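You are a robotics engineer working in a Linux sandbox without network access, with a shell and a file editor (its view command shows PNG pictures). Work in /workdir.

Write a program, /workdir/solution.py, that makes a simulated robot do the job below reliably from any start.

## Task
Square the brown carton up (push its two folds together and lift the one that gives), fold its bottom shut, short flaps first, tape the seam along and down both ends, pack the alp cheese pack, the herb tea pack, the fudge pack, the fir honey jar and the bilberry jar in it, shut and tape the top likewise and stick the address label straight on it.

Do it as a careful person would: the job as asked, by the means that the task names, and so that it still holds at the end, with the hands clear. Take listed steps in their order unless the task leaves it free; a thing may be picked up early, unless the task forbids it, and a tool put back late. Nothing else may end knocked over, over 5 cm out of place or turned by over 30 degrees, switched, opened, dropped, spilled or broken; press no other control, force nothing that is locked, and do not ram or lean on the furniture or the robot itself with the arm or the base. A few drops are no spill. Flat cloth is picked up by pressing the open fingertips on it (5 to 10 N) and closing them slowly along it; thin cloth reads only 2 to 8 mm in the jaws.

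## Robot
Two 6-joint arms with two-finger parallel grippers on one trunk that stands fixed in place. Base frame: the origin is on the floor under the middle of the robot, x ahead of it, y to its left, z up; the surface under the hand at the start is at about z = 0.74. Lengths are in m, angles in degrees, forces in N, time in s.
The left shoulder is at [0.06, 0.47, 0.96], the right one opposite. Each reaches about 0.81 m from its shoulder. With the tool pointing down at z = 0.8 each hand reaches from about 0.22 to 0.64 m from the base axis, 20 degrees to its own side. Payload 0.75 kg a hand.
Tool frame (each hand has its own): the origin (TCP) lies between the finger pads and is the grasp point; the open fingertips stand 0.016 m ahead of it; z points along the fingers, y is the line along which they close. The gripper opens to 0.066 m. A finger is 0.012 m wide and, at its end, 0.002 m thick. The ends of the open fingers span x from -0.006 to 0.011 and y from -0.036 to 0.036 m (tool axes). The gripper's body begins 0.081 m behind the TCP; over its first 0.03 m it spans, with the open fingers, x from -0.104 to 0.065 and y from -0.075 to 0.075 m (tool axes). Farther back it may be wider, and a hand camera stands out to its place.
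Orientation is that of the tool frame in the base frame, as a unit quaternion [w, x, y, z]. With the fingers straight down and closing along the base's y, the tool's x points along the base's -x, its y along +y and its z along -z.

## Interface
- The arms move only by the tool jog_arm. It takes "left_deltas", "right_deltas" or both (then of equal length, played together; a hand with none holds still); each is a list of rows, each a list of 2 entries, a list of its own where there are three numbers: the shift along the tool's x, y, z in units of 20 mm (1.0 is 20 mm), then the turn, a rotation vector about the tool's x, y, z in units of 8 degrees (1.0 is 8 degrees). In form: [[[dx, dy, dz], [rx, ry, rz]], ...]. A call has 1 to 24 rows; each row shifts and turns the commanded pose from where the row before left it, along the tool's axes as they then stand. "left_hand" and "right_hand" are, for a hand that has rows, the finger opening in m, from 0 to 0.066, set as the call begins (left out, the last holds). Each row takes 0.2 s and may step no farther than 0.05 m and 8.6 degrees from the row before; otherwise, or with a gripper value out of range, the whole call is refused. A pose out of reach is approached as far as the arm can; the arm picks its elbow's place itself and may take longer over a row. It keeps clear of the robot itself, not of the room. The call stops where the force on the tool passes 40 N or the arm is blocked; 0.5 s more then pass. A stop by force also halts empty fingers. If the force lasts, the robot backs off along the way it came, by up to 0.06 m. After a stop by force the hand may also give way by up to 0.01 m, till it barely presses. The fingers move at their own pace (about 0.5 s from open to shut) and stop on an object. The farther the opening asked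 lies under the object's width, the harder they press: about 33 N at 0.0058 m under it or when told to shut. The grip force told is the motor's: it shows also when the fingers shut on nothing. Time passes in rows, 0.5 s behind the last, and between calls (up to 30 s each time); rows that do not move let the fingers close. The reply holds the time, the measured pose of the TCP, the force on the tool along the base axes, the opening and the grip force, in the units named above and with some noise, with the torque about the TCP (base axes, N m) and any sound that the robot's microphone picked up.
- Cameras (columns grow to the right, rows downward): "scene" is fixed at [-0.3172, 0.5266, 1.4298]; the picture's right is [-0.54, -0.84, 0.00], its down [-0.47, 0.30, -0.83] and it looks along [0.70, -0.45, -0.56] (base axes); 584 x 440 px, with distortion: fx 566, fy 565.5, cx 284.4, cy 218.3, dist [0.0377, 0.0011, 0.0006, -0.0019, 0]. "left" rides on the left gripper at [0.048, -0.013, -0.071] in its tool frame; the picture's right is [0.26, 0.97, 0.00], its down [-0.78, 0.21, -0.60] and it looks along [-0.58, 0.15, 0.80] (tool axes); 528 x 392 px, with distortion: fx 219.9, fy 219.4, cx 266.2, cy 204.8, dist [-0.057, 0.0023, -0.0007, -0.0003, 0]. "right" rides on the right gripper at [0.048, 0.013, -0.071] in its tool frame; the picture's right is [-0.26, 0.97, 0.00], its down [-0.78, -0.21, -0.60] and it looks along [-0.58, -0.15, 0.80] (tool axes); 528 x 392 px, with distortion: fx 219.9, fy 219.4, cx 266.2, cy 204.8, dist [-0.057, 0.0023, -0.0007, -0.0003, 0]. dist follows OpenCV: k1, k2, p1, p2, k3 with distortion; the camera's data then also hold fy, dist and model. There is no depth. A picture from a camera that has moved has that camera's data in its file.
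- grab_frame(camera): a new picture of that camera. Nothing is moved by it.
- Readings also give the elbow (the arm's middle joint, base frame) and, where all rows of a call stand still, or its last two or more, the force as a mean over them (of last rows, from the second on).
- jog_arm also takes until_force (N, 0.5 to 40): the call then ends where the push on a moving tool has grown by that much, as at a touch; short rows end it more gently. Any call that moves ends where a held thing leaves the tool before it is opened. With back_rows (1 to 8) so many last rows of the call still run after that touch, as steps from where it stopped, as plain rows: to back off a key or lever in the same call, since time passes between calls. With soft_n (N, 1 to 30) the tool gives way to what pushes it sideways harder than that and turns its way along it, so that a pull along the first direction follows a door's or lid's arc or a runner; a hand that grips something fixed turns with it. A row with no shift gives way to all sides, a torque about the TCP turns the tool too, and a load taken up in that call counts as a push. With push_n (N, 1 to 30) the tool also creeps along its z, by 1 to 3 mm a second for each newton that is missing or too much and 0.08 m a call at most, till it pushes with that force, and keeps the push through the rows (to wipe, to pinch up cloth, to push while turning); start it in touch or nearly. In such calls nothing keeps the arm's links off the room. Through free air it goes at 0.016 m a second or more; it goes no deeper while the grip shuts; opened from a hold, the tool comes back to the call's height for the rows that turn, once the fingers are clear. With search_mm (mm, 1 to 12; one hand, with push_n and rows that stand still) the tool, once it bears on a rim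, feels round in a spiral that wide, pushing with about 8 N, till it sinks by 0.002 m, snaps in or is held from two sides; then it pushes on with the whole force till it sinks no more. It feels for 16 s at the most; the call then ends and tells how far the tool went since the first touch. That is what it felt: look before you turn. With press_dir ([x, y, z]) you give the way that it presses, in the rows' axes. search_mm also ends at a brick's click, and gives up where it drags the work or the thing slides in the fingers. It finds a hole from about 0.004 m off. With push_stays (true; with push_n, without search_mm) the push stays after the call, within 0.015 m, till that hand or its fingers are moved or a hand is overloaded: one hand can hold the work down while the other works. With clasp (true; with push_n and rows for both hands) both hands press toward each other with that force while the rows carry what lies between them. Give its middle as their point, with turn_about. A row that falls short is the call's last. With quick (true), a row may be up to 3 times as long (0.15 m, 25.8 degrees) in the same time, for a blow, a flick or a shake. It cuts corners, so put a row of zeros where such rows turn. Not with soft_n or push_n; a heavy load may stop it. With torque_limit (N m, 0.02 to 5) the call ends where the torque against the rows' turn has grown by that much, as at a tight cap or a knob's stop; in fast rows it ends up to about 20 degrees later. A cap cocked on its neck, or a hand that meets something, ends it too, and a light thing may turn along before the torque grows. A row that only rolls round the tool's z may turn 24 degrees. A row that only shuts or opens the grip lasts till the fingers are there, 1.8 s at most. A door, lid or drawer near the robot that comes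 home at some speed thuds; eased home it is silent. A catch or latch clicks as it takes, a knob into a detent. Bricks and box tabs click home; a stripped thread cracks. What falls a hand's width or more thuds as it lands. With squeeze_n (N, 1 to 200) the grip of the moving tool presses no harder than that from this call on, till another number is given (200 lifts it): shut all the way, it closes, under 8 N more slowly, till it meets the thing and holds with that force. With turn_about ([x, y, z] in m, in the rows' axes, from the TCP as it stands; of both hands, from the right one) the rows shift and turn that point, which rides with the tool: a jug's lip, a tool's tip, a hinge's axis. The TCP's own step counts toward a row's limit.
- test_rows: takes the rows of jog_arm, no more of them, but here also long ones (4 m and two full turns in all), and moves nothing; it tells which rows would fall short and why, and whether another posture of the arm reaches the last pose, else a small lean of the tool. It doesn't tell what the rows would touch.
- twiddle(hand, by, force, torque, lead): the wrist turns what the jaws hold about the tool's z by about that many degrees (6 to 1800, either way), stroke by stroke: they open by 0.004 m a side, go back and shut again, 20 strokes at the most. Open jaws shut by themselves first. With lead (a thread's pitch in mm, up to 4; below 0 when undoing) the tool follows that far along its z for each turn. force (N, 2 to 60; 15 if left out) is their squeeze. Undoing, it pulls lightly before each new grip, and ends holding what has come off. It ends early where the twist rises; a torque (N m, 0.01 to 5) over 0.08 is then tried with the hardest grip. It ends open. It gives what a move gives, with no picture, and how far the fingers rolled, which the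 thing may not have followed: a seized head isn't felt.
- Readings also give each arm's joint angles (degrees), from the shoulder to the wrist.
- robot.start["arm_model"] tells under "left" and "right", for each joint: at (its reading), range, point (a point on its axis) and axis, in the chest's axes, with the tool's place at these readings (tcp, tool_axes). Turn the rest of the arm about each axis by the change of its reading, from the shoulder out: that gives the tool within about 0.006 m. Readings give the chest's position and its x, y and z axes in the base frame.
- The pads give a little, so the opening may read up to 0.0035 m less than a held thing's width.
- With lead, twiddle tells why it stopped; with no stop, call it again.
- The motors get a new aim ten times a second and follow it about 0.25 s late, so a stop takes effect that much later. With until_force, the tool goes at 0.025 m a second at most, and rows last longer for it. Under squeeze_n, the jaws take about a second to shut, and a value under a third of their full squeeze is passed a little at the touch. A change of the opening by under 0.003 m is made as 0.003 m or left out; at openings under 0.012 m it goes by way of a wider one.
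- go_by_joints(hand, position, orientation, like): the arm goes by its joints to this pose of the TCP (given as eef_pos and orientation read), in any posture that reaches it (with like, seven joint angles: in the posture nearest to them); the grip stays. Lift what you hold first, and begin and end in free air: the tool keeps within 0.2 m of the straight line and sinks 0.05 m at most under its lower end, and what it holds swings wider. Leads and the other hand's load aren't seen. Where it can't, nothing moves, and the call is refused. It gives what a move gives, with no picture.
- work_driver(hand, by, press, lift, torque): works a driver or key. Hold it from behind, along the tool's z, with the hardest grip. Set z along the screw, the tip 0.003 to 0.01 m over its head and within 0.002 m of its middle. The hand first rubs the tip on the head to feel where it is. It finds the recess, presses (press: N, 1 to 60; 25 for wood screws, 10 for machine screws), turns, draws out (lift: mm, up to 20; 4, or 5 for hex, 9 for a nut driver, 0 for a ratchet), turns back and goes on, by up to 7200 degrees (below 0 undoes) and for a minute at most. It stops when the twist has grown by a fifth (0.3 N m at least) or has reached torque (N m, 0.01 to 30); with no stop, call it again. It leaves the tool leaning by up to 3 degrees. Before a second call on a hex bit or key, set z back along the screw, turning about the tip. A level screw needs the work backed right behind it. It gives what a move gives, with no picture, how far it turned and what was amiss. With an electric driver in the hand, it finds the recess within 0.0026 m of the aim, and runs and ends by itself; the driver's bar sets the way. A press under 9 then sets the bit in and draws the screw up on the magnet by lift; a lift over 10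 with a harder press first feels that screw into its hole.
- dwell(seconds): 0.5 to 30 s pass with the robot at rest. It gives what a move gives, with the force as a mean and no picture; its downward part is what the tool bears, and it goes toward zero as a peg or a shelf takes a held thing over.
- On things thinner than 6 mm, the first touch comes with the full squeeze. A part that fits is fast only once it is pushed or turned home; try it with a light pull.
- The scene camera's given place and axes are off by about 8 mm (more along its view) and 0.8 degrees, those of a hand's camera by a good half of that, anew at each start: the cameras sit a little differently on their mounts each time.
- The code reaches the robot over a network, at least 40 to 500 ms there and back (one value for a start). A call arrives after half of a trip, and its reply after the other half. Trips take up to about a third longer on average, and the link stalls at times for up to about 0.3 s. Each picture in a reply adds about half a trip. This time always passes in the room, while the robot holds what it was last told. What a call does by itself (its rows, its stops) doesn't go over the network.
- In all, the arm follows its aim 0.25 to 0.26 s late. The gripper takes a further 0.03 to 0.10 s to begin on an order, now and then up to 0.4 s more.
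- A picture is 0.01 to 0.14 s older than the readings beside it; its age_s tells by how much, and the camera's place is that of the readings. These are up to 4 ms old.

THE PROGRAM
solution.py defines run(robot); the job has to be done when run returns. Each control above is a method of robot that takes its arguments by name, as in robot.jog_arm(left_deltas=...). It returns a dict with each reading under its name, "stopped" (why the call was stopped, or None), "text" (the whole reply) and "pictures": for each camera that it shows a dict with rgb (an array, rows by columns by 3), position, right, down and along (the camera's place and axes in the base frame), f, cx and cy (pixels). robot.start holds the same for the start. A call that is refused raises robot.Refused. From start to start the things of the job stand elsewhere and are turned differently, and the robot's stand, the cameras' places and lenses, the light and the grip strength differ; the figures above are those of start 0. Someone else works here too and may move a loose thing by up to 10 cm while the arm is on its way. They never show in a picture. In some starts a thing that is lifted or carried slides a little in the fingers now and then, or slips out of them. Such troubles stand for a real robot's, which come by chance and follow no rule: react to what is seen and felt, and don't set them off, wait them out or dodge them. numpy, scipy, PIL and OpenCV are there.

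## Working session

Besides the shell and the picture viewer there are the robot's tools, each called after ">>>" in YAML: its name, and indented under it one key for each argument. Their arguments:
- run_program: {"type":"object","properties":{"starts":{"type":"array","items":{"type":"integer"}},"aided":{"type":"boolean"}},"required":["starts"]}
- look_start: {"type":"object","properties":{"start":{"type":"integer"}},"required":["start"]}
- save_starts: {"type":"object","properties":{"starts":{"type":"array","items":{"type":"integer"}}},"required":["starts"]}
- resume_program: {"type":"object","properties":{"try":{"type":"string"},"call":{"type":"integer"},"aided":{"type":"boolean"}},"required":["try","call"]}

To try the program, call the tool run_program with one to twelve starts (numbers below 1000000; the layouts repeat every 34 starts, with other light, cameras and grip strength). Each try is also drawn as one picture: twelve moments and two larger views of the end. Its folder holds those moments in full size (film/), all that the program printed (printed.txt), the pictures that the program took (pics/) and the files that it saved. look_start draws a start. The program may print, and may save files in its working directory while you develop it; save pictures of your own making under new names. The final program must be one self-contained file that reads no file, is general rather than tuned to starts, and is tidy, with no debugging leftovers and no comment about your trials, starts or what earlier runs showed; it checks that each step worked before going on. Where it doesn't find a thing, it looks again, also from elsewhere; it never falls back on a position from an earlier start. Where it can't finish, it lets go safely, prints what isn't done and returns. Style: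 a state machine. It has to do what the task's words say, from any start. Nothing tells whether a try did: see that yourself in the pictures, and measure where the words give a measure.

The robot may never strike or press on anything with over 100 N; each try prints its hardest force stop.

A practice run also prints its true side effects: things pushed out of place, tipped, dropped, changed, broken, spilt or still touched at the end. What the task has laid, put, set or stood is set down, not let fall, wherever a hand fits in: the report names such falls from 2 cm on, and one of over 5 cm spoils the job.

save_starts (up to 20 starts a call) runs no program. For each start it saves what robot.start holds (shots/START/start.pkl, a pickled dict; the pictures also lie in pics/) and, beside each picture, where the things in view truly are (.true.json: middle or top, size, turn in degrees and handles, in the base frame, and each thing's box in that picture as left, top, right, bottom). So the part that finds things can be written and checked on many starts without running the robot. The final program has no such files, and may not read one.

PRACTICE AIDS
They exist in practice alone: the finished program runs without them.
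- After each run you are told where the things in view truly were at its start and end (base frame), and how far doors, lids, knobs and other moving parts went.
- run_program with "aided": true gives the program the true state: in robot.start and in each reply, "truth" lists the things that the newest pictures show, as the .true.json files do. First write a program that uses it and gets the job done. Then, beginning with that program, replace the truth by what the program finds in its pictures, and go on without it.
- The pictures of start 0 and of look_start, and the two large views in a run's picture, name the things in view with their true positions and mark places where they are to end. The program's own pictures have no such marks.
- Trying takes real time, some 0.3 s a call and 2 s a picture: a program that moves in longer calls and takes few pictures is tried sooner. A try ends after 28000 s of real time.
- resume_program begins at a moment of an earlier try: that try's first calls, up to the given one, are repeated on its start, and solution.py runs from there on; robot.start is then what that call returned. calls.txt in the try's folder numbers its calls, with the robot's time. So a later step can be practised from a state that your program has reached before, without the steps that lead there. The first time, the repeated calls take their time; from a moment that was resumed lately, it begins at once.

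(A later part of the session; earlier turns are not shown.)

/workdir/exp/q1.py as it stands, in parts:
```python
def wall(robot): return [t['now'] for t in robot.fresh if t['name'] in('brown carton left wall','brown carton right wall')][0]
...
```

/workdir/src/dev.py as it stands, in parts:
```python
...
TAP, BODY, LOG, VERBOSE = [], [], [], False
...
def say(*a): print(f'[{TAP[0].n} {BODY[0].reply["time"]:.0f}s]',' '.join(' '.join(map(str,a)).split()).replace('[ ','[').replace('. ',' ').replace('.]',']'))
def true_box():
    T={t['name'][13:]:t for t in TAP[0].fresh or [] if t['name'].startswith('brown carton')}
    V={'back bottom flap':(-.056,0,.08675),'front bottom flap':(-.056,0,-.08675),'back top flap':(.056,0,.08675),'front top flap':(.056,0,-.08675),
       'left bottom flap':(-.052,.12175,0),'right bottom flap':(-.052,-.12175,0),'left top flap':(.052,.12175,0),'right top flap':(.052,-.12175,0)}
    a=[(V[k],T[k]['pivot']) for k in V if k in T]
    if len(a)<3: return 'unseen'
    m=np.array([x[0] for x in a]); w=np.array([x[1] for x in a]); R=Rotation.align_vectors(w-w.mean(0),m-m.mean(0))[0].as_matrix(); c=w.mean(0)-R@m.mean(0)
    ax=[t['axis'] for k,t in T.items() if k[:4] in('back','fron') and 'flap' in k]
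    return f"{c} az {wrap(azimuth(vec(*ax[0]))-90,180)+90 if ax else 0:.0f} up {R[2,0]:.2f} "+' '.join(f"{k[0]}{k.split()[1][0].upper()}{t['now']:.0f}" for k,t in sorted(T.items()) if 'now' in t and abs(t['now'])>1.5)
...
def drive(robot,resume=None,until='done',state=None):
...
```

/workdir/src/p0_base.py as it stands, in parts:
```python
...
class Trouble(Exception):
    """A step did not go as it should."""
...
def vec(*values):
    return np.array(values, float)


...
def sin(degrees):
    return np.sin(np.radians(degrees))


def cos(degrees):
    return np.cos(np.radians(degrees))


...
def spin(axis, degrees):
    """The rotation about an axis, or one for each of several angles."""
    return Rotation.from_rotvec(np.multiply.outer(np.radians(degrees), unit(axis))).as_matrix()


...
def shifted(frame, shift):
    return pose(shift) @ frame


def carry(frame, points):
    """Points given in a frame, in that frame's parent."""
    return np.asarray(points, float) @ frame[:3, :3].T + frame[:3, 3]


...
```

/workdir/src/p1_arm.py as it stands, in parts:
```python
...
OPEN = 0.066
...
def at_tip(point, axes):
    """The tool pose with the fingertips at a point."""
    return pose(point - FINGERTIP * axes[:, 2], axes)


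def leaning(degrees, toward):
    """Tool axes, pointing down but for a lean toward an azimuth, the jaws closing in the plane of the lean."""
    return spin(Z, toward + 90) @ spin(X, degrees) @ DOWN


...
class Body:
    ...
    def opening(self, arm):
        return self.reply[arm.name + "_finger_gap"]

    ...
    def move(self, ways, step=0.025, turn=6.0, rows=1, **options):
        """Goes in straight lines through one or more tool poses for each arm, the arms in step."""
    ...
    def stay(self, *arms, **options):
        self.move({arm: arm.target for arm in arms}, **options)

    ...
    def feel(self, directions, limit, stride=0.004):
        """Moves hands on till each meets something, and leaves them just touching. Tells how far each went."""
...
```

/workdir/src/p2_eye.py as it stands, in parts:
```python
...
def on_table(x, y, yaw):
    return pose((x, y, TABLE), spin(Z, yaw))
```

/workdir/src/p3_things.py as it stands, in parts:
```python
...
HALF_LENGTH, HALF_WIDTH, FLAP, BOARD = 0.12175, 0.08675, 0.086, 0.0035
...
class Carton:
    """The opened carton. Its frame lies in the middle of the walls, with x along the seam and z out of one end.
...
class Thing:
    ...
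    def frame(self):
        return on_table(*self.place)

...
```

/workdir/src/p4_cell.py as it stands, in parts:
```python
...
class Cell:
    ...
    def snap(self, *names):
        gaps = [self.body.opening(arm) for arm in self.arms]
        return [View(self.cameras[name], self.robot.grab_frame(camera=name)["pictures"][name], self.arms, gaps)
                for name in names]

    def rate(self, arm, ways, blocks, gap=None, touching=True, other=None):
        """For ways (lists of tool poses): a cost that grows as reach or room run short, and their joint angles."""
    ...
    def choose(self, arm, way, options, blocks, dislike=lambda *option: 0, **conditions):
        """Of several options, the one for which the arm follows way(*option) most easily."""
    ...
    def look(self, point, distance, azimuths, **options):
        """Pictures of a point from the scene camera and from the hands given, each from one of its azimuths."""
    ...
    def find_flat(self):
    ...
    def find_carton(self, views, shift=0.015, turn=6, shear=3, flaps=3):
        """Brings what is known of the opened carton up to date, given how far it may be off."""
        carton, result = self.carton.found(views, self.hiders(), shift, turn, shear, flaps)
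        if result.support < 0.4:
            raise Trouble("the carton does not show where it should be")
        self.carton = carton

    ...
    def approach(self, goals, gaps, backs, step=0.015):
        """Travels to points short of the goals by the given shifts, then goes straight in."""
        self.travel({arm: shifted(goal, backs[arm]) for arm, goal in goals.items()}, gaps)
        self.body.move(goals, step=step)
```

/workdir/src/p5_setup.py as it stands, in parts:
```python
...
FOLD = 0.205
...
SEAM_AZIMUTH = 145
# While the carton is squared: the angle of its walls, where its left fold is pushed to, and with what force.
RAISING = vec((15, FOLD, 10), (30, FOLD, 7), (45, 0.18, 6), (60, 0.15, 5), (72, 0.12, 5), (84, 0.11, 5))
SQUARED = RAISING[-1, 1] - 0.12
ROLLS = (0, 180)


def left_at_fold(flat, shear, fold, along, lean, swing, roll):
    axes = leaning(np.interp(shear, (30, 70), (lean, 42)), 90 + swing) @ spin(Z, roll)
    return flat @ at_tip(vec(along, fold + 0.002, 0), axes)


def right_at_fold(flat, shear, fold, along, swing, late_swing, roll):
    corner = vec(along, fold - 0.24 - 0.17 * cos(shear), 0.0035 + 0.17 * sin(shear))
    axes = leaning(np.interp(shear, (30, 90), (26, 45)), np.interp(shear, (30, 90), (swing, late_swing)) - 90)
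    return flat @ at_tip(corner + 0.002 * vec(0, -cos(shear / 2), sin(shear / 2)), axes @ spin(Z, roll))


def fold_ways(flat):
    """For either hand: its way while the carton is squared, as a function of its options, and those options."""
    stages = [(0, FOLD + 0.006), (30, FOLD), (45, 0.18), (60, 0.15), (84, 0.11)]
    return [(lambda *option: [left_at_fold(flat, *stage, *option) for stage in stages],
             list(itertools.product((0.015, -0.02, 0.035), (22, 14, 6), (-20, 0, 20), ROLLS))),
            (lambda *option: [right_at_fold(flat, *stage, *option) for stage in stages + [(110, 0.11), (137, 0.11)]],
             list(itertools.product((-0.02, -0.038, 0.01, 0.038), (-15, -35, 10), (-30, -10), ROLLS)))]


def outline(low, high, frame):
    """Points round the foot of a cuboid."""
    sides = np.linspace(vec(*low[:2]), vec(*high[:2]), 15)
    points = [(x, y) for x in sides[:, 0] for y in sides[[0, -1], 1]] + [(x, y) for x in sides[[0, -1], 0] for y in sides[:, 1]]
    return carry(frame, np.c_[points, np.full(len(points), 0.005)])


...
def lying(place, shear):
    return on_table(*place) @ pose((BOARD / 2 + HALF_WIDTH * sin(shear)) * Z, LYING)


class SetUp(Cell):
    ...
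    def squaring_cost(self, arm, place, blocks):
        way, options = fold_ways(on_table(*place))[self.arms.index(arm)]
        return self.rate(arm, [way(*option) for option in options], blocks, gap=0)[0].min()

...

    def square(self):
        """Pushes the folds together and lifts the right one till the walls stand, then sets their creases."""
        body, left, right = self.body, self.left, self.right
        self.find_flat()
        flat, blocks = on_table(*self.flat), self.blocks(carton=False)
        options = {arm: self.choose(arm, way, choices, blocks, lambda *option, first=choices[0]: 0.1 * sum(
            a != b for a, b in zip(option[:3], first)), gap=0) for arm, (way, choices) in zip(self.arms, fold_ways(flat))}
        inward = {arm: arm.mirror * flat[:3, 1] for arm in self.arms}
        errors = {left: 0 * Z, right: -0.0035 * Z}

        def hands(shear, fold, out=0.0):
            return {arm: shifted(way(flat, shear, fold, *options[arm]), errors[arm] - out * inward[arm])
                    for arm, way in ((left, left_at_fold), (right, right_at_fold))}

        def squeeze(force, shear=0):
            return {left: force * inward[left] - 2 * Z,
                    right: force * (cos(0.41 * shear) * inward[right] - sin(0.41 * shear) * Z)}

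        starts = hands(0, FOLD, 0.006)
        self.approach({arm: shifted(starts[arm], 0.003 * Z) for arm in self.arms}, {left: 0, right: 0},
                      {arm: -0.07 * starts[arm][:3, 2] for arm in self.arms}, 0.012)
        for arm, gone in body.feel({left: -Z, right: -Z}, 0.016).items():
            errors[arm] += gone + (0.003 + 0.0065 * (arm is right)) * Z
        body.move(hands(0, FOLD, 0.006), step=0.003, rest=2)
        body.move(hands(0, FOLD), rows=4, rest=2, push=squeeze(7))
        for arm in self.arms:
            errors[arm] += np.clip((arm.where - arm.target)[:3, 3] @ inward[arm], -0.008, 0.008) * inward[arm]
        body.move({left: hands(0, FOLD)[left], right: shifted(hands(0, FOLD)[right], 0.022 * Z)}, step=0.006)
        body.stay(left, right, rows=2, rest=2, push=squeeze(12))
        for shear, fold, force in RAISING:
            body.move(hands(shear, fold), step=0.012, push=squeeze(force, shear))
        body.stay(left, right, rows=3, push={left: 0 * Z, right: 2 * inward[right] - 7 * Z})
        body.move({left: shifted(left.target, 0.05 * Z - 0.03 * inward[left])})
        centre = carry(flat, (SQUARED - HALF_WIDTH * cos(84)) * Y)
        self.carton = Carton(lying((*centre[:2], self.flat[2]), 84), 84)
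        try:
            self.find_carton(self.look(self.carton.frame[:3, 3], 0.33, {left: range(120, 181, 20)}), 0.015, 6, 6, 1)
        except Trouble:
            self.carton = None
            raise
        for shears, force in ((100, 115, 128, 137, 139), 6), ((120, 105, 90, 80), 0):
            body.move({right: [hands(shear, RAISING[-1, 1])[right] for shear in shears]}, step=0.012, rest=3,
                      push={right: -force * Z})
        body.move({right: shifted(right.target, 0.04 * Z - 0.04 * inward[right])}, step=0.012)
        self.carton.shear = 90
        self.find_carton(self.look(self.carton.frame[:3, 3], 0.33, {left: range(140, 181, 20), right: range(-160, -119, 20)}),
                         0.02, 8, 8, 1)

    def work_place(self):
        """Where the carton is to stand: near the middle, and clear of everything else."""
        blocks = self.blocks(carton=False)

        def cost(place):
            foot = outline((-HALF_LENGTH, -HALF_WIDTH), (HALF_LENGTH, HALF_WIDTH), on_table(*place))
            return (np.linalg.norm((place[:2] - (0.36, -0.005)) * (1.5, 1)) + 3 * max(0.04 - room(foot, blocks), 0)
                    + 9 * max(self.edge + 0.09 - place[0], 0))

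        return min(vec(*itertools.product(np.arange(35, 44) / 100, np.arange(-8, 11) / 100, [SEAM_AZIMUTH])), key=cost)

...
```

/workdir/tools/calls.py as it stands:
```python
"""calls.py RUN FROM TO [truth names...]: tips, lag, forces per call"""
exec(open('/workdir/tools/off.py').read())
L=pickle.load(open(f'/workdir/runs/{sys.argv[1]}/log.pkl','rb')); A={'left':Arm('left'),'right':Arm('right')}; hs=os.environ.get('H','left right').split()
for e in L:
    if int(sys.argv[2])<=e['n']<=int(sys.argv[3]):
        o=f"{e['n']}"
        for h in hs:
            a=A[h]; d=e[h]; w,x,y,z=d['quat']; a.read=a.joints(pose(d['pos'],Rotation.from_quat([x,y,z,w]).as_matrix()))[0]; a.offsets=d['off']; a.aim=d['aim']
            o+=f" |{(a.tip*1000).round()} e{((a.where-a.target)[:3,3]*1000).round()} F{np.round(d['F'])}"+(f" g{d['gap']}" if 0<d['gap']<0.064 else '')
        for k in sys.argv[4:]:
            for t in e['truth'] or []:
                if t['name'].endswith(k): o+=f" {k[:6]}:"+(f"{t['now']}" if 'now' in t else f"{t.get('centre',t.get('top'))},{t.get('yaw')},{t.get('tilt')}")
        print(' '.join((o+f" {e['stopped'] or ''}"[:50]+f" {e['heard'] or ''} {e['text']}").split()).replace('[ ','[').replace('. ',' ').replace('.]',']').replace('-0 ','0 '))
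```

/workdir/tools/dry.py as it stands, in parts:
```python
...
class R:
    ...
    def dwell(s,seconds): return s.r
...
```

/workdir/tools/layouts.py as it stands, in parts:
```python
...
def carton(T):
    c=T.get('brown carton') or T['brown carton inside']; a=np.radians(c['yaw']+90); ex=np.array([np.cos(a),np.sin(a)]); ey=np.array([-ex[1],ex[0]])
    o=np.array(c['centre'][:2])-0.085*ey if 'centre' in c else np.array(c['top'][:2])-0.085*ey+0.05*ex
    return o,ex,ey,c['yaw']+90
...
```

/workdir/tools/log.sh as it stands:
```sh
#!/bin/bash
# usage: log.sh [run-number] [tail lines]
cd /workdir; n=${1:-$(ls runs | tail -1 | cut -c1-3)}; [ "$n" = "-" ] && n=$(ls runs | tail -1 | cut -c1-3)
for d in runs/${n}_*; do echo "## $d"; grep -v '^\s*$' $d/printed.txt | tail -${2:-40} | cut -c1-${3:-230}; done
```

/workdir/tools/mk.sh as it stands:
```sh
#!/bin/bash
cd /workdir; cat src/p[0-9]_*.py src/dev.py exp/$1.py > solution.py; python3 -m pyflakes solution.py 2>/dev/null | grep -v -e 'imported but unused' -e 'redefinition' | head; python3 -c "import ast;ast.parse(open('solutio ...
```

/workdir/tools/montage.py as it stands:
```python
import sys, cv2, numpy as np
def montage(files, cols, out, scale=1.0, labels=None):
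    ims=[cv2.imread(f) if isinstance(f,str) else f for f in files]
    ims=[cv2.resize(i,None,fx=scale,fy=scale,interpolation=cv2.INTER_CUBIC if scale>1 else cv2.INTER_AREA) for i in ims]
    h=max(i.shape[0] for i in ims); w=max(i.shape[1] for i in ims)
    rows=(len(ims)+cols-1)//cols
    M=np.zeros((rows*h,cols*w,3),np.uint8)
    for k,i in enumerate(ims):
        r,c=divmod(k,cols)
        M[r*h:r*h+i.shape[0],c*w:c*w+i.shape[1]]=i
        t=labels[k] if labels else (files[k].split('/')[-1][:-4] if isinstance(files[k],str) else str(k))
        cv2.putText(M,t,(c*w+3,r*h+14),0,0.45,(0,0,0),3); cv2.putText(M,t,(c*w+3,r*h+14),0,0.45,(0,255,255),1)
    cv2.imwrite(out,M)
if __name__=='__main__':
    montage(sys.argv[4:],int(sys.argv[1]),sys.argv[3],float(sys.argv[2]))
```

```bash
cd /workdir; python - <<'EOF'
s=open('src/p5_setup.py').read()
a=s.index('# While the carton is squared'); b=s.index('def outline(')
s=s[:a]+'''# While the carton is squared: the angle of its walls, where its left fold is pushed to, and with what force.
RAISING = vec((45, 0.195, 6), (60, 0.165, 5), (72, 0.135, 5), (84, 0.11, 5))
ROLLS = (0, 180)


def left_at_fold(flat, shear, fold, along, lean, swing, roll):
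    """The shut hand's fingertips push the left fold along the table."""
    axes = leaning(np.interp(shear, (30, 70), (lean, 42)), 90 + swing) @ spin(Z, roll)
    return flat @ at_tip(vec(along, fold + 0.002, 0), axes)


def right_at_fold(flat, shear, fold, along, swing, late_swing, roll):
    """The open hand's outer finger pushes the right fold, which sinks between the fingers as it rises."""
    lean, swing = np.interp(shear, (20, 70), (15, 22)), np.interp(shear, (30, 90), (swing, late_swing))
    axes = leaning(lean, swing - 90)
    depth = np.interp(shear, (2, 30, 84), (0.002, 0.004, OPEN * sin(lean)))
    inward = depth * np.tan(np.radians(min(lean, 90 - shear))) - 0.006 * abs(sin(swing)) - 0.003 * sin(shear)
    edge = vec(along, fold - 0.24 - 0.17 * cos(shear) + inward, 0.007 + 0.17 * sin(shear) - depth)
    return flat @ at_tip(edge + OPEN / 2 * axes[:, 1] * np.sign(axes[2, 1]), axes @ spin(Z, roll))


def fold_ways(flat):
    """For either hand: its way while the carton is squared as a function of its options, those, and its opening."""
    stages = [(2, FOLD), (30, FOLD), *RAISING[:, :2]]
    return [(lambda *option: [left_at_fold(flat, *stage, *option) for stage in [(2, FOLD + 0.008)] + stages],
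             list(itertools.product((0, -0.025, 0.025), (35, 26, 18), (0, -20, 20), ROLLS)), 0),
            (lambda *option: [right_at_fold(flat, *stage, *option) for stage in
                              [(0, FOLD - 0.008)] + stages + [(110, 0.11), (137, 0.11)]],
             list(itertools.product((0, -0.02, 0.02, -0.036, 0.036), (0, -15, 15), (0, -20), ROLLS)), OPEN)]


'''+s[b:]
s=s.replace('''        way, options = fold_ways(on_table(*place))[self.arms.index(arm)]
        return self.rate(arm, [way(*option) for option in options], blocks, gap=0)[0].min()''','''        way, options, gap = fold_ways(on_table(*place))[self.arms.index(arm)]
        return self.rate(arm, [way(*option) for option in options], blocks, gap=gap)[0].min()''')
a=s.index('    def square(self):'); b=s.index('    def work_place(self):')
s=s[:a]+'''    def square(self):
        """Pushes the folds together and lifts the right one till the walls stand, then sets their creases."""
        body, left, right = self.body, self.left, self.right
        self.find_flat()
        flat, blocks = on_table(*self.flat), self.blocks(carton=False)
        options = {arm: self.choose(arm, way, choices, blocks, lambda *option, first=choices[0]: 0.1 * sum(
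            a != b for a, b in zip(option[:3], first)), gap=gap) for arm, (way, choices, gap) in zip(self.arms, fold_ways(flat))}
        inward = {arm: arm.mirror * flat[:3, 1] for arm in self.arms}
        errors = {arm: 0 * Z for arm in self.arms}
        say(options.values())

        def hands(shear, fold=FOLD, out=0.0, up=0.0):
            return {arm: shifted(way(flat, shear, fold, *options[arm]), errors[arm] - out * inward[arm] + up * Z)
                    for arm, way in ((left, left_at_fold), (right, right_at_fold))}

        def squeeze(force, shear=0):
            return {left: force * inward[left] - 2 * Z,
                    right: force * (cos(0.41 * shear) * inward[right] - sin(0.41 * shear) * Z)}

        def gives(higher):
            body.move({left: hands(2, out=0.008)[left], right: hands(2, out=0.008, up=higher)[right]}, step=0.004, rest=2)
            body.move({left: hands(2)[left], right: hands(2, up=higher)[right]}, rows=4, rest=2, push=squeeze(7))
            for arm in self.arms:
                errors[arm] += np.clip((arm.where - arm.target)[:3, 3] @ inward[arm], -0.008, 0.008) * inward[arm]
            body.move({left: hands(2)[left], right: hands(2, up=higher + 0.01)[right]}, step=0.004, push=squeeze(9))
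            body.stay(left, right, rows=2, rest=2, push=squeeze(14))
            for shear, force in (10, 13), (20, 10), (30, 8):
                body.move(hands(shear), step=0.012, rest=2, push=squeeze(force, shear))
                lag = sum((arm.target - arm.where)[:3, 3] @ inward[arm] for arm in self.arms)
                say('lag', shear, round(lag, 4), wall())
            if lag < 0.005:
                return True
            body.move(hands(2), step=0.012, push=squeeze(5))
            body.move(hands(2, out=0.008), rows=3, push=squeeze(0))
            return False

        starts = {left: hands(2, out=0.008, up=0.003)[left], right: hands(2, out=0.008, up=-0.008)[right]}
        self.approach(starts, {left: 0, right: OPEN}, {arm: -0.07 * starts[arm][:3, 2] for arm in self.arms}, 0.012)
        for arm, gone in body.feel({left: -Z, right: -Z}, 0.016).items():
            errors[arm] += gone + 0.003 * Z
        say('table', *errors.values())
        if not any(gives(higher) for higher in (0, -0.0025, 0.002)):
            raise Trouble("the folds do not give")
        for shear, fold, force in RAISING:
            body.move(hands(shear, fold), step=0.012, push=squeeze(force, shear))
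            say(shear, wall())
            self.snap("left", "right", "scene")
        body.stay(left, right, rows=3, push={left: 0 * Z, right: inward[right] - 6 * Z})
        body.move({left: shifted(left.target, 0.05 * Z - 0.03 * inward[left])})
        centre = carry(flat, (RAISING[-1, 1] - 0.12 - HALF_WIDTH * cos(84)) * Y)
        self.carton = Carton(lying((*centre[:2], self.flat[2]), 84), 84)
        try:
            self.find_carton(self.look(self.carton.frame[:3, 3], 0.33, {left: range(120, 181, 20)}), 0.015, 6, 6, 1)
        except Trouble:
            self.carton = None
            raise
        for hold in 3, 20, 100:
            for shears, force, rest in ((100, 115, 128, 137, 139), 6, hold), ((120, 105, 90, 80), 3, 1):
                body.move({right: [hands(shear, RAISING[-1, 1])[right] for shear in shears]}, step=0.012, rest=rest,
                          push={right: -force * Z})
                self.snap("scene"); say(hold, wall())
            body.move({right: shifted(right.target, 0.04 * Z - 0.02 * inward[right])}, step=0.012, push={right: 0 * Z}, rest=8)
            self.snap("scene"); say('rest', wall(), true_box())
            if hold < 100: body.move({right: hands(80, RAISING[-1, 1])[right]}, step=0.012)
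        self.carton.shear = 87
        self.find_carton(self.look(self.carton.frame[:3, 3], 0.33, {left: range(140, 181, 20), right: range(-160, -119, 20)}),
                         0.02, 8, 8, 1)

'''+s[b:]
open('src/p5_setup.py','w').write(s)
d=open('src/dev.py').read()
d=d.replace("def true_box():","def wall(): return ([t['now'] for t in TAP[0].fresh if t['name'] in('brown carton left wall','brown carton right wall')]+[None])[0]\ndef true_box():")
open('src/dev.py','w').write(d)
EOF
cat > exp/r.py <<'EOF'
def main(robot): drive(robot,('046_start7',50),until='stand_up')
EOF
bash tools/mk.sh r
```

```text
(no output)
```

>>> resume_program:
  try: "046_start7"
  call: 50
  aided: true

```text
start 7: the program ran to its end; ended at 120 s after 26 calls; force stops 1, the hardest at 40 N; side effects: w carton right is still touched; w carton back is still touched; w carton left is still touched; picture: runs/051_start7/film.png
truly, at the start (base frame, m): brown carton middle [0.444, 0.122, 0.742], turned -85.0 degrees; alp cheese pack middle [0.327, 0.489, 0.761], turned 155.0 degrees; brown carton inside top [0.394, 0.117, 0.828], turned -85.0 degrees; herb tea pack middle [0.355, 0.345, 0.762], turned 125.0 degrees; fudge pack middle [0.512, 0.517, 0.756], turned -175.0 degrees; fir honey jar middle [0.497, 0.349, 0.764], turned 45.0 degrees; bilberry jar middle [0.249, 0.34, 0.764], turned 5.0 degrees; address label middle [0.255, -0.421, 0.815], turned -99.0 degrees; label feeder middle [0.281, -0.425, 0.777], turned -99.0 degrees; red tape gun middle [0.431, -0.259, 0.769], turned 1.0 degrees; brown carton left bottom flap middle [0.346, 0.147, 0.749], turned to 0.0 degrees (shut 90.0, open 0.0); brown carton left wall middle [0.44, 0.156, 0.749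], turned to 2.0 degrees (shut 90.0, open 0.0); brown carton left top flap middle [0.535, 0.165, 0.749], turned to 0.0 degrees (shut 90.0, open 0.0); brown carton front bottom flap middle [0.345, 0.112, 0.742], turned to 0.0 degrees (shut 90.0, open 0.0)
truly, at the end (base frame, m): brown carton middle [0.456, 0.078, 0.743], turned -85.0 degrees; alp cheese pack middle [0.327, 0.489, 0.761], turned 155.0 degrees; herb tea pack middle [0.355, 0.345, 0.762], turned 125.0 degrees; fudge pack middle [0.512, 0.517, 0.756], turned -175.0 degrees; fir honey jar middle [0.497, 0.349, 0.764], turned 45.0 degrees; bilberry jar middle [0.249, 0.34, 0.764], turned 5.0 degrees; address label middle [0.255, -0.421, 0.815], turned -99.0 degrees; brown carton left wall middle [0.45, 0.159, 0.82], turned to 61.4 degrees (shut 90.0, open 0.0); brown carton back wall middle [0.463, -0.003, 0.896], turned to 118.6 degrees (shut 90.0, open 0.0); brown carton right wall middle [0.469, -0.084, 0.818], turned to 61.4 degrees (shut 90.0, open 0.0); brown carton left bottom flap middle [0.355, 0.152, 0.821], turned to 0.0 degrees (shut 90.0, open 0.0); brown carton back top flap middle [0.562, 0.005, 0.895], turned to -0.0 degrees (shut 90.0, open 0.0); brown carton right top flap middle [0.564, -0.076, 0.817], turned to -0.0 degrees (shut 90.0, open 0.0); brown carton left top flap middle [0.545, 0.167, 0.82], turned to -0.0 degrees (shut 90.0, open 0.0); brown carton right bottom flap middle [0.375, -0.091, 0.819], turned to -0.0 degrees (shut 90.0, open 0.0); brown carton back bottom flap middle [0.365, -0.01, 0.896], turned to 0.0 degrees (shut 90.0, open 0.0)
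truly, parts that move: brown carton left bottom flap turns from 90 (shut) to 0 (open) degrees: 0 at the start, 0 to 0 on the way, 0 at the end; brown carton left wall turns from 90 (shut) to 0 (open) degrees: 2 at the start, 2 to 61.5 on the way, 61.4 at the end; brown carton left top flap turns from 90 (shut) to 0 (open) degrees: 0 at the start, 0 to 0 on the way, -0 at the end; brown carton front bottom flap turns from 90 (shut) to 0 (open) degrees: 0 at the start, 0 to 0 on the way, 0 at the end; brown carton right bottom flap turns from 90 (shut) to 0 (open) degrees: -0 at the start, -0 to -0 on the way, -0 at the end; brown carton right wall turns from 90 (shut) to 0 (open) degrees: 2 at the start, 2 to 61.5 on the way, 61.4 at the end; brown carton back bottom flap turns from 90 (shut) to 0 (open) degrees: 0 at the start, 0 to 0 on the way, 0 at the end; brown carton back wall turns from 90 (shut) to 0 (open) degrees: 178 at the start, 118.5 to 178 on the way, 118.6 at the end
```

```bash
cd /workdir; bash tools/log.sh - 40
```

```text
## runs/051_start7
[50 90s] square
[54 93s] dict_values([(-0.025, 18, -20, 180), (0, 0, -20, 0)])
[60 105s] table [0 0 0.001] [0 0 0.001]
[65 112s] lag 10 -0.0004 9.0
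[66 114s] lag 20 0.0009 18.3
[67 116s] lag 30 0.0013 28.8
[68 117s] 45.0 41.9
[72 119s] 60.0 55.4
EXC Trouble('the arm stopped: stopped in row 4 (left hand): the force on the tool passed its limit at 40 N (the readings are from after the stop); the commanded pose is now the measured one') [('drive', 1500), ('step', 1430), ('sq
calls 76 real 43s cpu 1s
```

```bash
cd /workdir; python tools/calls.py 051_start7 60 80 "left wall" "brown carton"; python tools/montage.py 3 1 tmp/m.png runs/051_start7/pics/07[3-5]*.png; ls runs/051_start7/pics | tail
```

```text
60 |[410 250 741] e[0 -2 0] F[-1 0 2] |[476 -139 751] e[2 1 1] F[-2 -2 -1] left w:2.0 brown :[0.444, 0.122, 0.742],-85.0,0
61 |[411 250 741] e[1 -1 1] F[2 0 -2] |[477 -139 758] e[3 1 -3] F[3 3 -3] left w:2.0 brown :[0.444, 0.122, 0.742],-85.0,0
62 |[413 243 741] e[2 0 1] F[-5 10 5] |[477 -132 761] e[3 0 0] F[-4 -11 2] left w:2.0 brown :[0.445, 0.121, 0.742],-84.0,0
63 |[414 243 742] e[4 0 1] F[-7 12 2] |[475 -133 765] e[2 0 -5] F[1 -10 -2] left w:2.0 brown :[0.446, 0.121, 0.744],-85.0,1
64 |[415 242 741] e[5 -1 1] F[-6 18 1] |[477 -132 768] e[3 0 -3] F[1 -16 -2] left w:5.0 brown :[0.447, 0.121, 0.742],-85.0,0
65 |[416 242 742] e[5 -1 1] F[-4 17 1] |[479 -131 779] e[6 -1 -4] F[2 -15 -2] left w:9.0 brown :[0.448, 0.12, 0.742],-84.0,0
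66 |[415 241 741] e[5 -2 1] F[-4 12 -1] |[479 -126 806] e[6 -2 -5] F[1 -12 -2] left w:18.3 brown :[0.447, 0.119, 0.742],-84.0,0
67 |[416 241 741] e[5 -2 1] F[1 8 5] |[476 -114 835] e[5 -3 -3] F[0 -10 -1] left w:28.8 brown :[0.448, 0.118, 0.742],-85.0,0
68 |[416 236 741] e[5 3 1] F[-3 12 3] |[477 -98 868] e[5 -4 -2] F[1 -7 1] left w:41.9 brown :[0.448, 0.113, 0.742],-84.0,0
72 |[422 216 742] e[7 13 1] F[-8 21 12] |[481 -90 895] e[6 -3 2] F[-1 -8 4] left w:55.4 brown :[0.453, 0.093, 0.742],-85.0,0
76 |[426 201 741] e[8 27 1] F[2 -3 3] |[481 -90 906] e[5 -4 4] F[-2 -3 0] left w:61.5 brown :[0.456, 0.078, 0.743],-85.0,0 stopped in row 4 (left hand): the force on the to
087_right.json
087_right.png
088_scene.json
088_scene.png
090_left.json
090_left.png
091_right.json
091_right.png
092_scene.json
092_scene.png[ WARN:0@0.007] global loadsave.cpp:275 findDecoder imread_('runs/051_start7/pics/07[3-5]*.png'): can't open/read file: check file path/integrity
Traceback (most recent call last):
  File "/workdir/tools/montage.py", line 15, in <module>
    montage(sys.argv[4:],int(sys.argv[1]),sys.argv[3],float(sys.argv[2]))
    ~~~~~~~^^^^^^^^^^^^^^^^^^^^^^^^^^^^^^^^^^^^^^^^^^^^^^^^^^^^^^^^^^^^^^
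  File "/workdir/tools/montage.py", line 4, in montage
    ims=[cv2.resize(i,None,fx=scale,fy=scale,interpolation=cv2.INTER_CUBIC if scale>1 else cv2.INTER_AREA) for i in ims]
         ~~~~~~~~~~^^^^^^^^^^^^^^^^^^^^^^^^^^^^^^^^^^^^^^^^^^^^^^^^^^^^^^^^^^^^^^^^^^^^^^^^^^^^^^^^^^^^^^^
cv2.error: OpenCV(4.12.0) /io/opencv/modules/imgproc/src/resize.cpp:4208: error: (-215:Assertion failed) !ssize.empty() in function 'resize'
```

View /workdir/runs/051_start7/film.png

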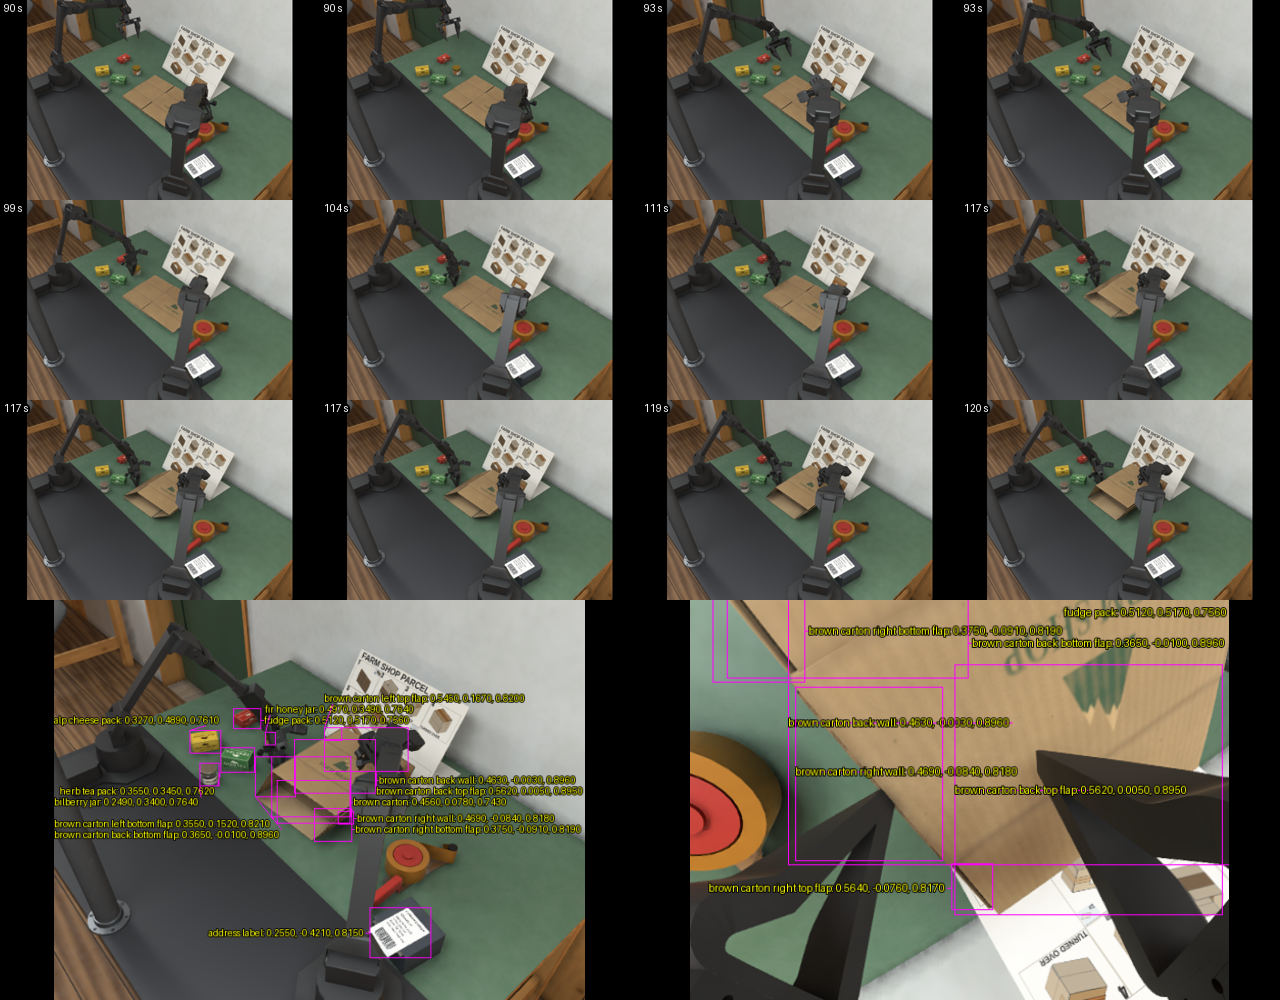

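```bash
cd /workdir; python - <<'EOF'
s=open('src/p5_setup.py').read()
s=s.replace('''RAISING = vec((45, 0.195, 6), (60, 0.165, 5), (72, 0.135, 5), (84, 0.11, 5))''','''RAISING = vec((42, FOLD, 6), (54, FOLD, 4), (64, 0.18, 4), (74, 0.145, 3), (84, 0.11, 3))''')
s=s.replace('''    """The shut hand's fingertips push the left fold along the table."""
    axes = leaning(np.interp(shear, (30, 70), (lean, 42)), 90 + swing) @ spin(Z, roll)
    return flat @ at_tip(vec(along, fold + 0.002, 0), axes)''','''    """The shut hand's fingertips push the left fold, and the wall just above it once that is steep."""
    axes = leaning(np.interp(shear, (30, 70), (lean, 42)), 90 + swing) @ spin(Z, roll)
    up = np.interp(shear, (42, 54, 74), (0, 0.007, 0.012))
    return flat @ at_tip(vec(along, fold + 0.002 + 0.4 * up - up * cos(shear), up), axes)''')
s=s.replace("np.interp(shear, (20, 70), (15, 22))","np.interp(shear, (20, 65), (15, 32))")
s=s.replace('''            return {left: force * inward[left] - 2 * Z,
''','''            return {left: force * inward[left] - 2 * Z + 2 * (shear > 54) * inward[left],
''')
open('src/p5_setup.py','w').write(s)
EOF
bash tools/mk.sh r
```

```text
(no output)
```

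>>> resume_program:
  try: "046_start7"
  call: 50
  aided: true

```text
start 7: the program ran to its end; ended at 207 s after 80 calls; force stops 0; side effects: none; picture: runs/052_start7/film.png
truly, at the start (base frame, m): brown carton middle [0.444, 0.122, 0.742], turned -85.0 degrees; alp cheese pack middle [0.327, 0.489, 0.761], turned 155.0 degrees; brown carton inside top [0.394, 0.117, 0.828], turned -85.0 degrees; herb tea pack middle [0.355, 0.345, 0.762], turned 125.0 degrees; fudge pack middle [0.512, 0.517, 0.756], turned -175.0 degrees; fir honey jar middle [0.497, 0.349, 0.764], turned 45.0 degrees; bilberry jar middle [0.249, 0.34, 0.764], turned 5.0 degrees; address label middle [0.255, -0.421, 0.815], turned -99.0 degrees; label feeder middle [0.281, -0.425, 0.777], turned -99.0 degrees; red tape gun middle [0.431, -0.259, 0.769], turned 1.0 degrees; brown carton left bottom flap middle [0.346, 0.147, 0.749], turned to 0.0 degrees (shut 90.0, open 0.0); brown carton left wall middle [0.44, 0.156, 0.749], turned to 2.0 degrees (shut 90.0, open 0.0); brown carton left top flap middle [0.535, 0.165, 0.749], turned to 0.0 degrees (shut 90.0, open 0.0); brown carton front bottom flap middle [0.345, 0.112, 0.742], turned to 0.0 degrees (shut 90.0, open 0.0)
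truly, at the end (base frame, m): brown carton middle [0.463, -0.14, 0.742], turned -88.0 degrees; alp cheese pack middle [0.327, 0.489, 0.761], turned 155.0 degrees; herb tea pack middle [0.355, 0.345, 0.762], turned 125.0 degrees; fudge pack middle [0.512, 0.517, 0.756], turned -175.0 degrees; fir honey jar middle [0.497, 0.349, 0.764], turned 45.0 degrees; bilberry jar middle [0.249, 0.34, 0.764], turned 5.0 degrees; address label middle [0.255, -0.421, 0.815], turned -99.0 degrees; brown carton back wall middle [0.462, -0.126, 0.915], turned to 85.5 degrees (shut 90.0, open 0.0); brown carton back bottom flap middle [0.364, -0.129, 0.915], turned to 0.0 degrees (shut 90.0, open 0.0); brown carton back top flap middle [0.561, -0.123, 0.915], turned to 0.0 degrees (shut 90.0, open 0.0); brown carton left wall middle [0.459, -0.011, 0.828], turned to 94.5 degrees (shut 90.0, open 0.0); brown carton left bottom flap middle [0.364, -0.014, 0.828], turned to 0.0 degrees (shut 90.0, open 0.0); brown carton left top flap middle [0.554, -0.008, 0.828], turned to 0.0 degrees (shut 90.0, open 0.0); brown carton right wall middle [0.466, -0.255, 0.829], turned to 94.5 degrees (shut 90.0, open 0.0); brown carton right bottom flap middle [0.371, -0.258, 0.828], turned to 0.0 degrees (shut 90.0, open 0.0); brown carton right top flap middle [0.561, -0.252, 0.828], turned to 0.1 degrees (shut 90.0, open 0.0)
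truly, parts that move: brown carton left bottom flap turns from 90 (shut) to 0 (open) degrees: 0 at the start, 0 to 0.1 on the way, 0 at the end; brown carton left wall turns from 90 (shut) to 0 (open) degrees: 2 at the start, 2 to 135 on the way, 94.5 at the end; brown carton left top flap turns from 90 (shut) to 0 (open) degrees: 0 at the start, 0 to 0 on the way, 0 at the end; brown carton front bottom flap turns from 90 (shut) to 0 (open) degrees: 0 at the start, 0 to 0 on the way, 0 at the end; brown carton right bottom flap turns from 90 (shut) to 0 (open) degrees: -0 at the start, -0 to -0 on the way, 0 at the end; brown carton right wall turns from 90 (shut) to 0 (open) degrees: 2 at the start, 2 to 135 on the way, 94.5 at the end; brown carton back bottom flap turns from 90 (shut) to 0 (open) degrees: 0 at the start, 0 to 0 on the way, 0 at the end; brown carton back wall turns from 90 (shut) to 0 (open) degrees: 178 at the start, 45 to 178 on the way, 85.5 at the end
```

```bash
cd /workdir; bash tools/log.sh - 40; python tools/calls.py 052_start7 66 140 "left wall" "brown carton" | cut -c1-170
```

```text
## runs/052_start7
[50 90s] square
[54 93s] dict_values([(-0.025, 18, -20, 180), (0.036, 0, -20, 0)])
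[60 106s] table [0 0 0.001] [0 0 0.001]
[65 114s] lag 10 0.0008 2.0
[66 116s] lag 20 0.005 2.1
[67 117s] lag 30 0.0129 2.1
[74 128s] lag 10 -0.0001 8.7
[75 129s] lag 20 0.0013 18.0
[76 131s] lag 30 0.0016 28.5
[77 132s] 42.0 38.6
[81 134s] 54.0 52.3
[85 135s] 64.0 62.7
[89 137s] 74.0 71.9
[93 139s] 84.0 81.9
[101 145s] box [0.458 0.02 0.827] az 104 sh 79 [0 0 0 2] sup 0.90 | true [0.455 0.014 0.826] az 104 up -0.00 bW102 lW78 rW78
[103 149s] 3 135.0
[105 152s] 3 100.5
[107 155s] rest 80.4 [0.456 -0.01 0.827] az 99 up -0.00 bW100 lW80 rW80
[111 165s] 20 135.0
[113 168s] 20 129.2
[115 171s] rest 93.9 [0.464 -0.089 0.828] az 96 up 0.01 bW86 lW94 rW94
[122 198s] 100 135.0
[124 202s] 100 132.1
[126 205s] rest 97.3 [0.462 -0.126 0.828] az 92 up -0.00 bW83 lW97 rW97
[130 207s] box [0.452 0.017 0.827] az 102 sh 87 [0 0 0 1] sup 0.10 | true [0.462 -0.131 0.828] az 92 up -0.00 bW86 lW94 rW94
EXC Trouble('the carton does not show where it should be') [('drive', 1501), ('step', 1431), ('square', 1346), ('find_carton', 1102)]
calls 130 real 179s cpu 2s
66 |[416 241 742] e[5 -1 1] F[-2 12 3] |[517 -125 805] e[8 -6 -7] F[1 -13 -2] left w:2.1 brown :[0.439, 0.119, 0.756],-82.0,7
67 |[416 241 741] e[6 -1 1] F[-3 13 8] |[517 -120 833] e[10 -13 -7] F[3 -16 -0] left w:2.1 brown :[0.439, 0.12, 0.764],-82.0,11
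68 |[416 241 742] e[5 -1 1] F[0 5 3] |[512 -130 761] e[3 -2 0] F[2 -6 0] left w:2.1 brown :[0.438, 0.118, 0.743],-82.0,0
69 |[411 247 741] e[1 -3 0] F[5 -5 -0] |[507 -136 753] e[-3 0 -7] F[7 5 -2] left w:2.0 brown :[0.437, 0.119, 0.742],-82.0,0
70 |[411 247 741] e[1 -3 0] F[4 -4 -1] |[508 -136 754] e[-2 0 -5] F[-1 -1 1] left w:2.0 brown :[0.437, 0.119, 0.742],-82.0,0
71 |[414 242 741] e[3 0 0] F[-6 10 2] |[513 -127 761] e[3 1 2] F[-4 -12 -0] left w:2.0 brown :[0.435, 0.119, 0.742],-80.0,0
72 |[414 241 741] e[4 0 1] F[-6 12 3] |[513 -127 764] e[4 1 -5] F[4 -9 -2] left w:2.0 brown :[0.436, 0.119, 0.743],-80.0,1
73 |[415 241 741] e[5 -1 1] F[-8 20 3] |[514 -128 765] e[5 0 -4] F[1 -16 -3] left w:4.1 brown :[0.437, 0.118, 0.742],-80.0,0
74 |[416 240 741] e[5 -1 1] F[-5 16 2] |[515 -127 778] e[6 -1 -6] F[3 -14 -2] left w:8.7 brown :[0.437, 0.118, 0.742],-80.0,0
75 |[416 240 741] e[5 -2 0] F[-3 13 9] |[513 -121 805] e[4 -3 -7] F[2 -12 -2] left w:18.0 brown :[0.437, 0.117, 0.742],-80.0,0
76 |[416 240 741] e[5 -2 0] F[-3 11 6] |[511 -110 835] e[4 -3 -5] F[1 -10 1] left w:28.5 brown :[0.437, 0.116, 0.742],-80.0,0
77 |[414 241 741] e[3 0 1] F[2 8 3] |[512 -93 862] e[5 -8 -4] F[1 -8 2] left w:38.6 brown :[0.437, 0.118, 0.742],-79.0,0
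81 |[409 243 744] e[-2 2 -4] F[-2 7 0] |[516 -63 892] e[10 -7 7] F[4 -5 6] left w:52.3 brown :[0.436, 0.121, 0.743],-78.0,1
85 |[413 223 745] e[0 7 -5] F[-6 13 1] |[517 -61 911] e[9 -7 16] F[8 -4 11] left w:62.7 brown :[0.44, 0.101, 0.744],-77.0,1
89 |[416 190 747] e[0 6 -6] F[-8 13 1] |[520 -71 922] e[9 -5 22] F[7 -2 13] left w:71.9 brown :[0.445, 0.069, 0.745],-77.0,2
93 |[419 156 747] e[-1 6 -5] F[-7 12 2] |[522 -78 930] e[8 -2 30] F[7 -2 16] left w:81.9 brown :[0.45, 0.035, 0.746],-76.0,2
97 |[420 156 747] e[0 6 -5] F[-4 9 1] |[522 -81 929] e[9 -5 29] F[5 -2 23] g0.0638 left w:81.0 brown :[0.45, 0.035, 0.746],-76.0,2
98 |[417 181 800] e[0 0 -2] F[4 -1 -3] |[522 -82 929] e[9 -5 29] F[6 -3 23] g0.0638 left w:78.8 brown :[0.45, 0.035, 0.742],-76.0,0
99 |[406 154 1014] e[-1 1 -1] F[0 0 -3] |[523 -83 929] e[9 -6 29] F[6 -3 22] g0.0638 left w:78.3 brown :[0.45, 0.035, 0.742],-76.0,0
102 |[407 154 1016] e[-1 0 1] F[1 0 -2] |[507 19 850] e[4 -6 8] F[-7 -11 18] left w:135.0 brown :[0.463, 0.022, 0.742],-79.0,0
104 |[407 154 1018] e[-1 0 3] F[2 -1 -1] |[513 -87 896] e[0 -1 -4] F[8 5 3] left w:100.5 brown :[0.454, 0.008, 0.742],-81.0,0
106 |[407 154 1018] e[-1 0 4] F[1 -1 -1] |[516 -106 936] e[1 0 -4] F[2 2 -2] left w:80.4 brown :[0.454, 0.008, 0.742],-81.0,0
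108 |[407 153 1019] e[-1 0 4] F[1 -1 -0] |[516 -80 938] e[3 6 37] F[-3 -1 23] g0.0634 left w:88.9 brown :[0.454, 0.008, 0.743],-81.0,1
109 |[407 153 1020] e[-1 0 5] F[2 -1 -1] |[517 22 886] e[13 -4 43] F[-8 -16 31] left w:135.0 brown :[0.474, -0.011, 0.742],-83.0,0
110 |[407 153 1020] e[-1 0 6] F[1 -1 -2] |[517 22 886] e[13 -4 43] F[-8 -15 32] g0.0638 left w:135.0 brown :[0.474, -0.011, 0.742],-83.0,0
112 |[407 153 1021] e[-1 0 6] F[1 -1 -0] |[510 -89 886] e[-3 -3 -15] F[4 3 -1] left w:129.2 brown :[0.464, -0.099, 0.742],-84.0,0
114 |[407 153 1021] e[-1 0 7] F[1 0 -0] |[516 -108 936] e[1 -1 -5] F[4 2 -1] left w:93.9 brown :[0.465, -0.097, 0.742],-83.0,0
116 |[407 153 1022] e[-1 0 7] F[1 -2 -0] |[513 -76 931] e[0 9 30] F[1 4 19] g0.0627 left w:104.9 brown :[0.465, -0.097, 0.742],-83.0,0
117 |[407 153 1022] e[-1 0 8] F[2 0 0] |[519 21 886] e[15 -5 44] F[-8 -15 29] g0.0638 left w:135.0 brown :[0.474, -0.073, 0.742],-86.0,0
118 |[407 153 1023] e[-1 0 8] F[2 -1 0] |[519 22 886] e[15 -4 43] F[-7 -14 30] g0.0636 left w:135.0 brown :[0.475, -0.072, 0.742],-86.0,0
119 |[407 153 1024] e[-1 0 9] F[1 0 -1] |[519 23 886] e[15 -3 43] F[-4 -11 32] g0.0634 left w:135.0 brown :[0.475, -0.071, 0.742],-86.0,0
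120 |[406 153 1024] e[-1 0 9] F[1 -1 0] |[519 23 886] e[15 -3 43] F[-4 -11 31] g0.0631 left w:135.0 brown :[0.475, -0.071, 0.742],-86.0,0
121 |[406 153 1024] e[-1 0 9] F[1 0 0] |[519 23 886] e[15 -2 43] F[-3 -9 33] g0.0631 left w:135.0 brown :[0.475, -0.071, 0.742],-86.0,0
123 |[406 153 1024] e[-1 0 10] F[1 0 -0] |[509 -85 892] e[-4 2 -9] F[4 5 2] left w:132.1 brown :[0.463, -0.141, 0.742],-88.0,0
125 |[407 153 1025] e[-1 0 10] F[0 -1 0] |[517 -106 935] e[2 0 -6] F[1 1 -2] left w:97.3 brown :[0.463, -0.14, 0.742],-88.0,0
127 |[393 106 1036] e[1 1 1] F[-4 5 -2] |[425 -84 1031] e[0 -1 -4] F[-1 0 -2] left w:94.5 brown :[0.463, -0.14, 0.742],-88.0,0
```

```bash
cd /workdir; python - <<'EOF'
s=open('src/p5_setup.py').read()
a=s.index('def right_at_fold('); b=s.index('def fold_ways(')
s=s[:a]+'''def right_at_fold(flat, shear, fold, along, swing, late_swing, roll):
    """The open hand's outer finger bears on the right fold, in the notch that opens between its two walls."""
    axes = leaning(np.interp(shear, (20, 75), (15, 38)), np.interp(shear, (30, 90), (swing, late_swing)) - 90)
    edge = vec(along, fold - 0.24 - 0.17 * cos(shear), 0.004 + 0.17 * sin(shear))
    return flat @ at_tip(edge + OPEN / 2 * axes[:, 1] * np.sign(axes[2, 1]), axes @ spin(Z, roll))


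'''+s[b:]
s=s.replace('''        options = {arm: self.choose(arm, way, choices, blocks, lambda *option, first=choices[0]: 0.1 * sum(
            a != b for a, b in zip(option[:3], first)), gap=gap) for arm, (way, choices, gap) in zip(self.arms, fold_ways(flat))}
''','''        options = {}
        for arm, (way, choices, gap) in zip(self.arms, fold_ways(flat)):
            liked = np.r_[options.get(left, choices[0])[0], choices[0][1:3]]
            options[arm] = self.choose(arm, way, choices, blocks,
                                       lambda *option: np.abs(option[:3] - liked) @ (12, 0.01, 0.005), gap=gap)
''')
s=s.replace('''            self.snap("left", "right", "scene")
''','')
a=s.index('        for hold in 3, 20, 100:'); b=s.index('        self.carton.shear = 87')
s=s[:a]+'''        for hold in 1, 15, 50:
            body.move({right: [hands(shear, RAISING[-1, 1])[right] for shear in (100, 115, 128, 137, 139)]}, step=0.012,
                      rest=hold, push={right: -6 * Z})
            say(hold, wall())
            body.move({right: [hands(shear, RAISING[-1, 1], out)[right] for shear, out in ((120, 0.002), (100, 0.004), (80, 0.008), (65, 0.015))]},
                      step=0.015, push={right: 0 * Z})
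            for _ in range(3):
                self.snap("scene"); say('rest', wall(), true_box()); self.robot.dwell(seconds=4)
            if hold < 50: body.move({right: hands(80, RAISING[-1, 1], 0, -0.001)[right]}, step=0.012)
'''+s[b:]
open('src/p5_setup.py','w').write(s)
EOF
cat > exp/r.py <<'EOF'
def main(robot): drive(robot,('046_start19',37),until='stand_up')
EOF
bash tools/mk.sh r; ls runs/046_start19
```

```text
calls.txt
extra.pkl
film
film.png
pics
printed.txt
shots.pkl
snap_0.pkl
snap_37.pkl
snap_68.pkl
solution.py
```

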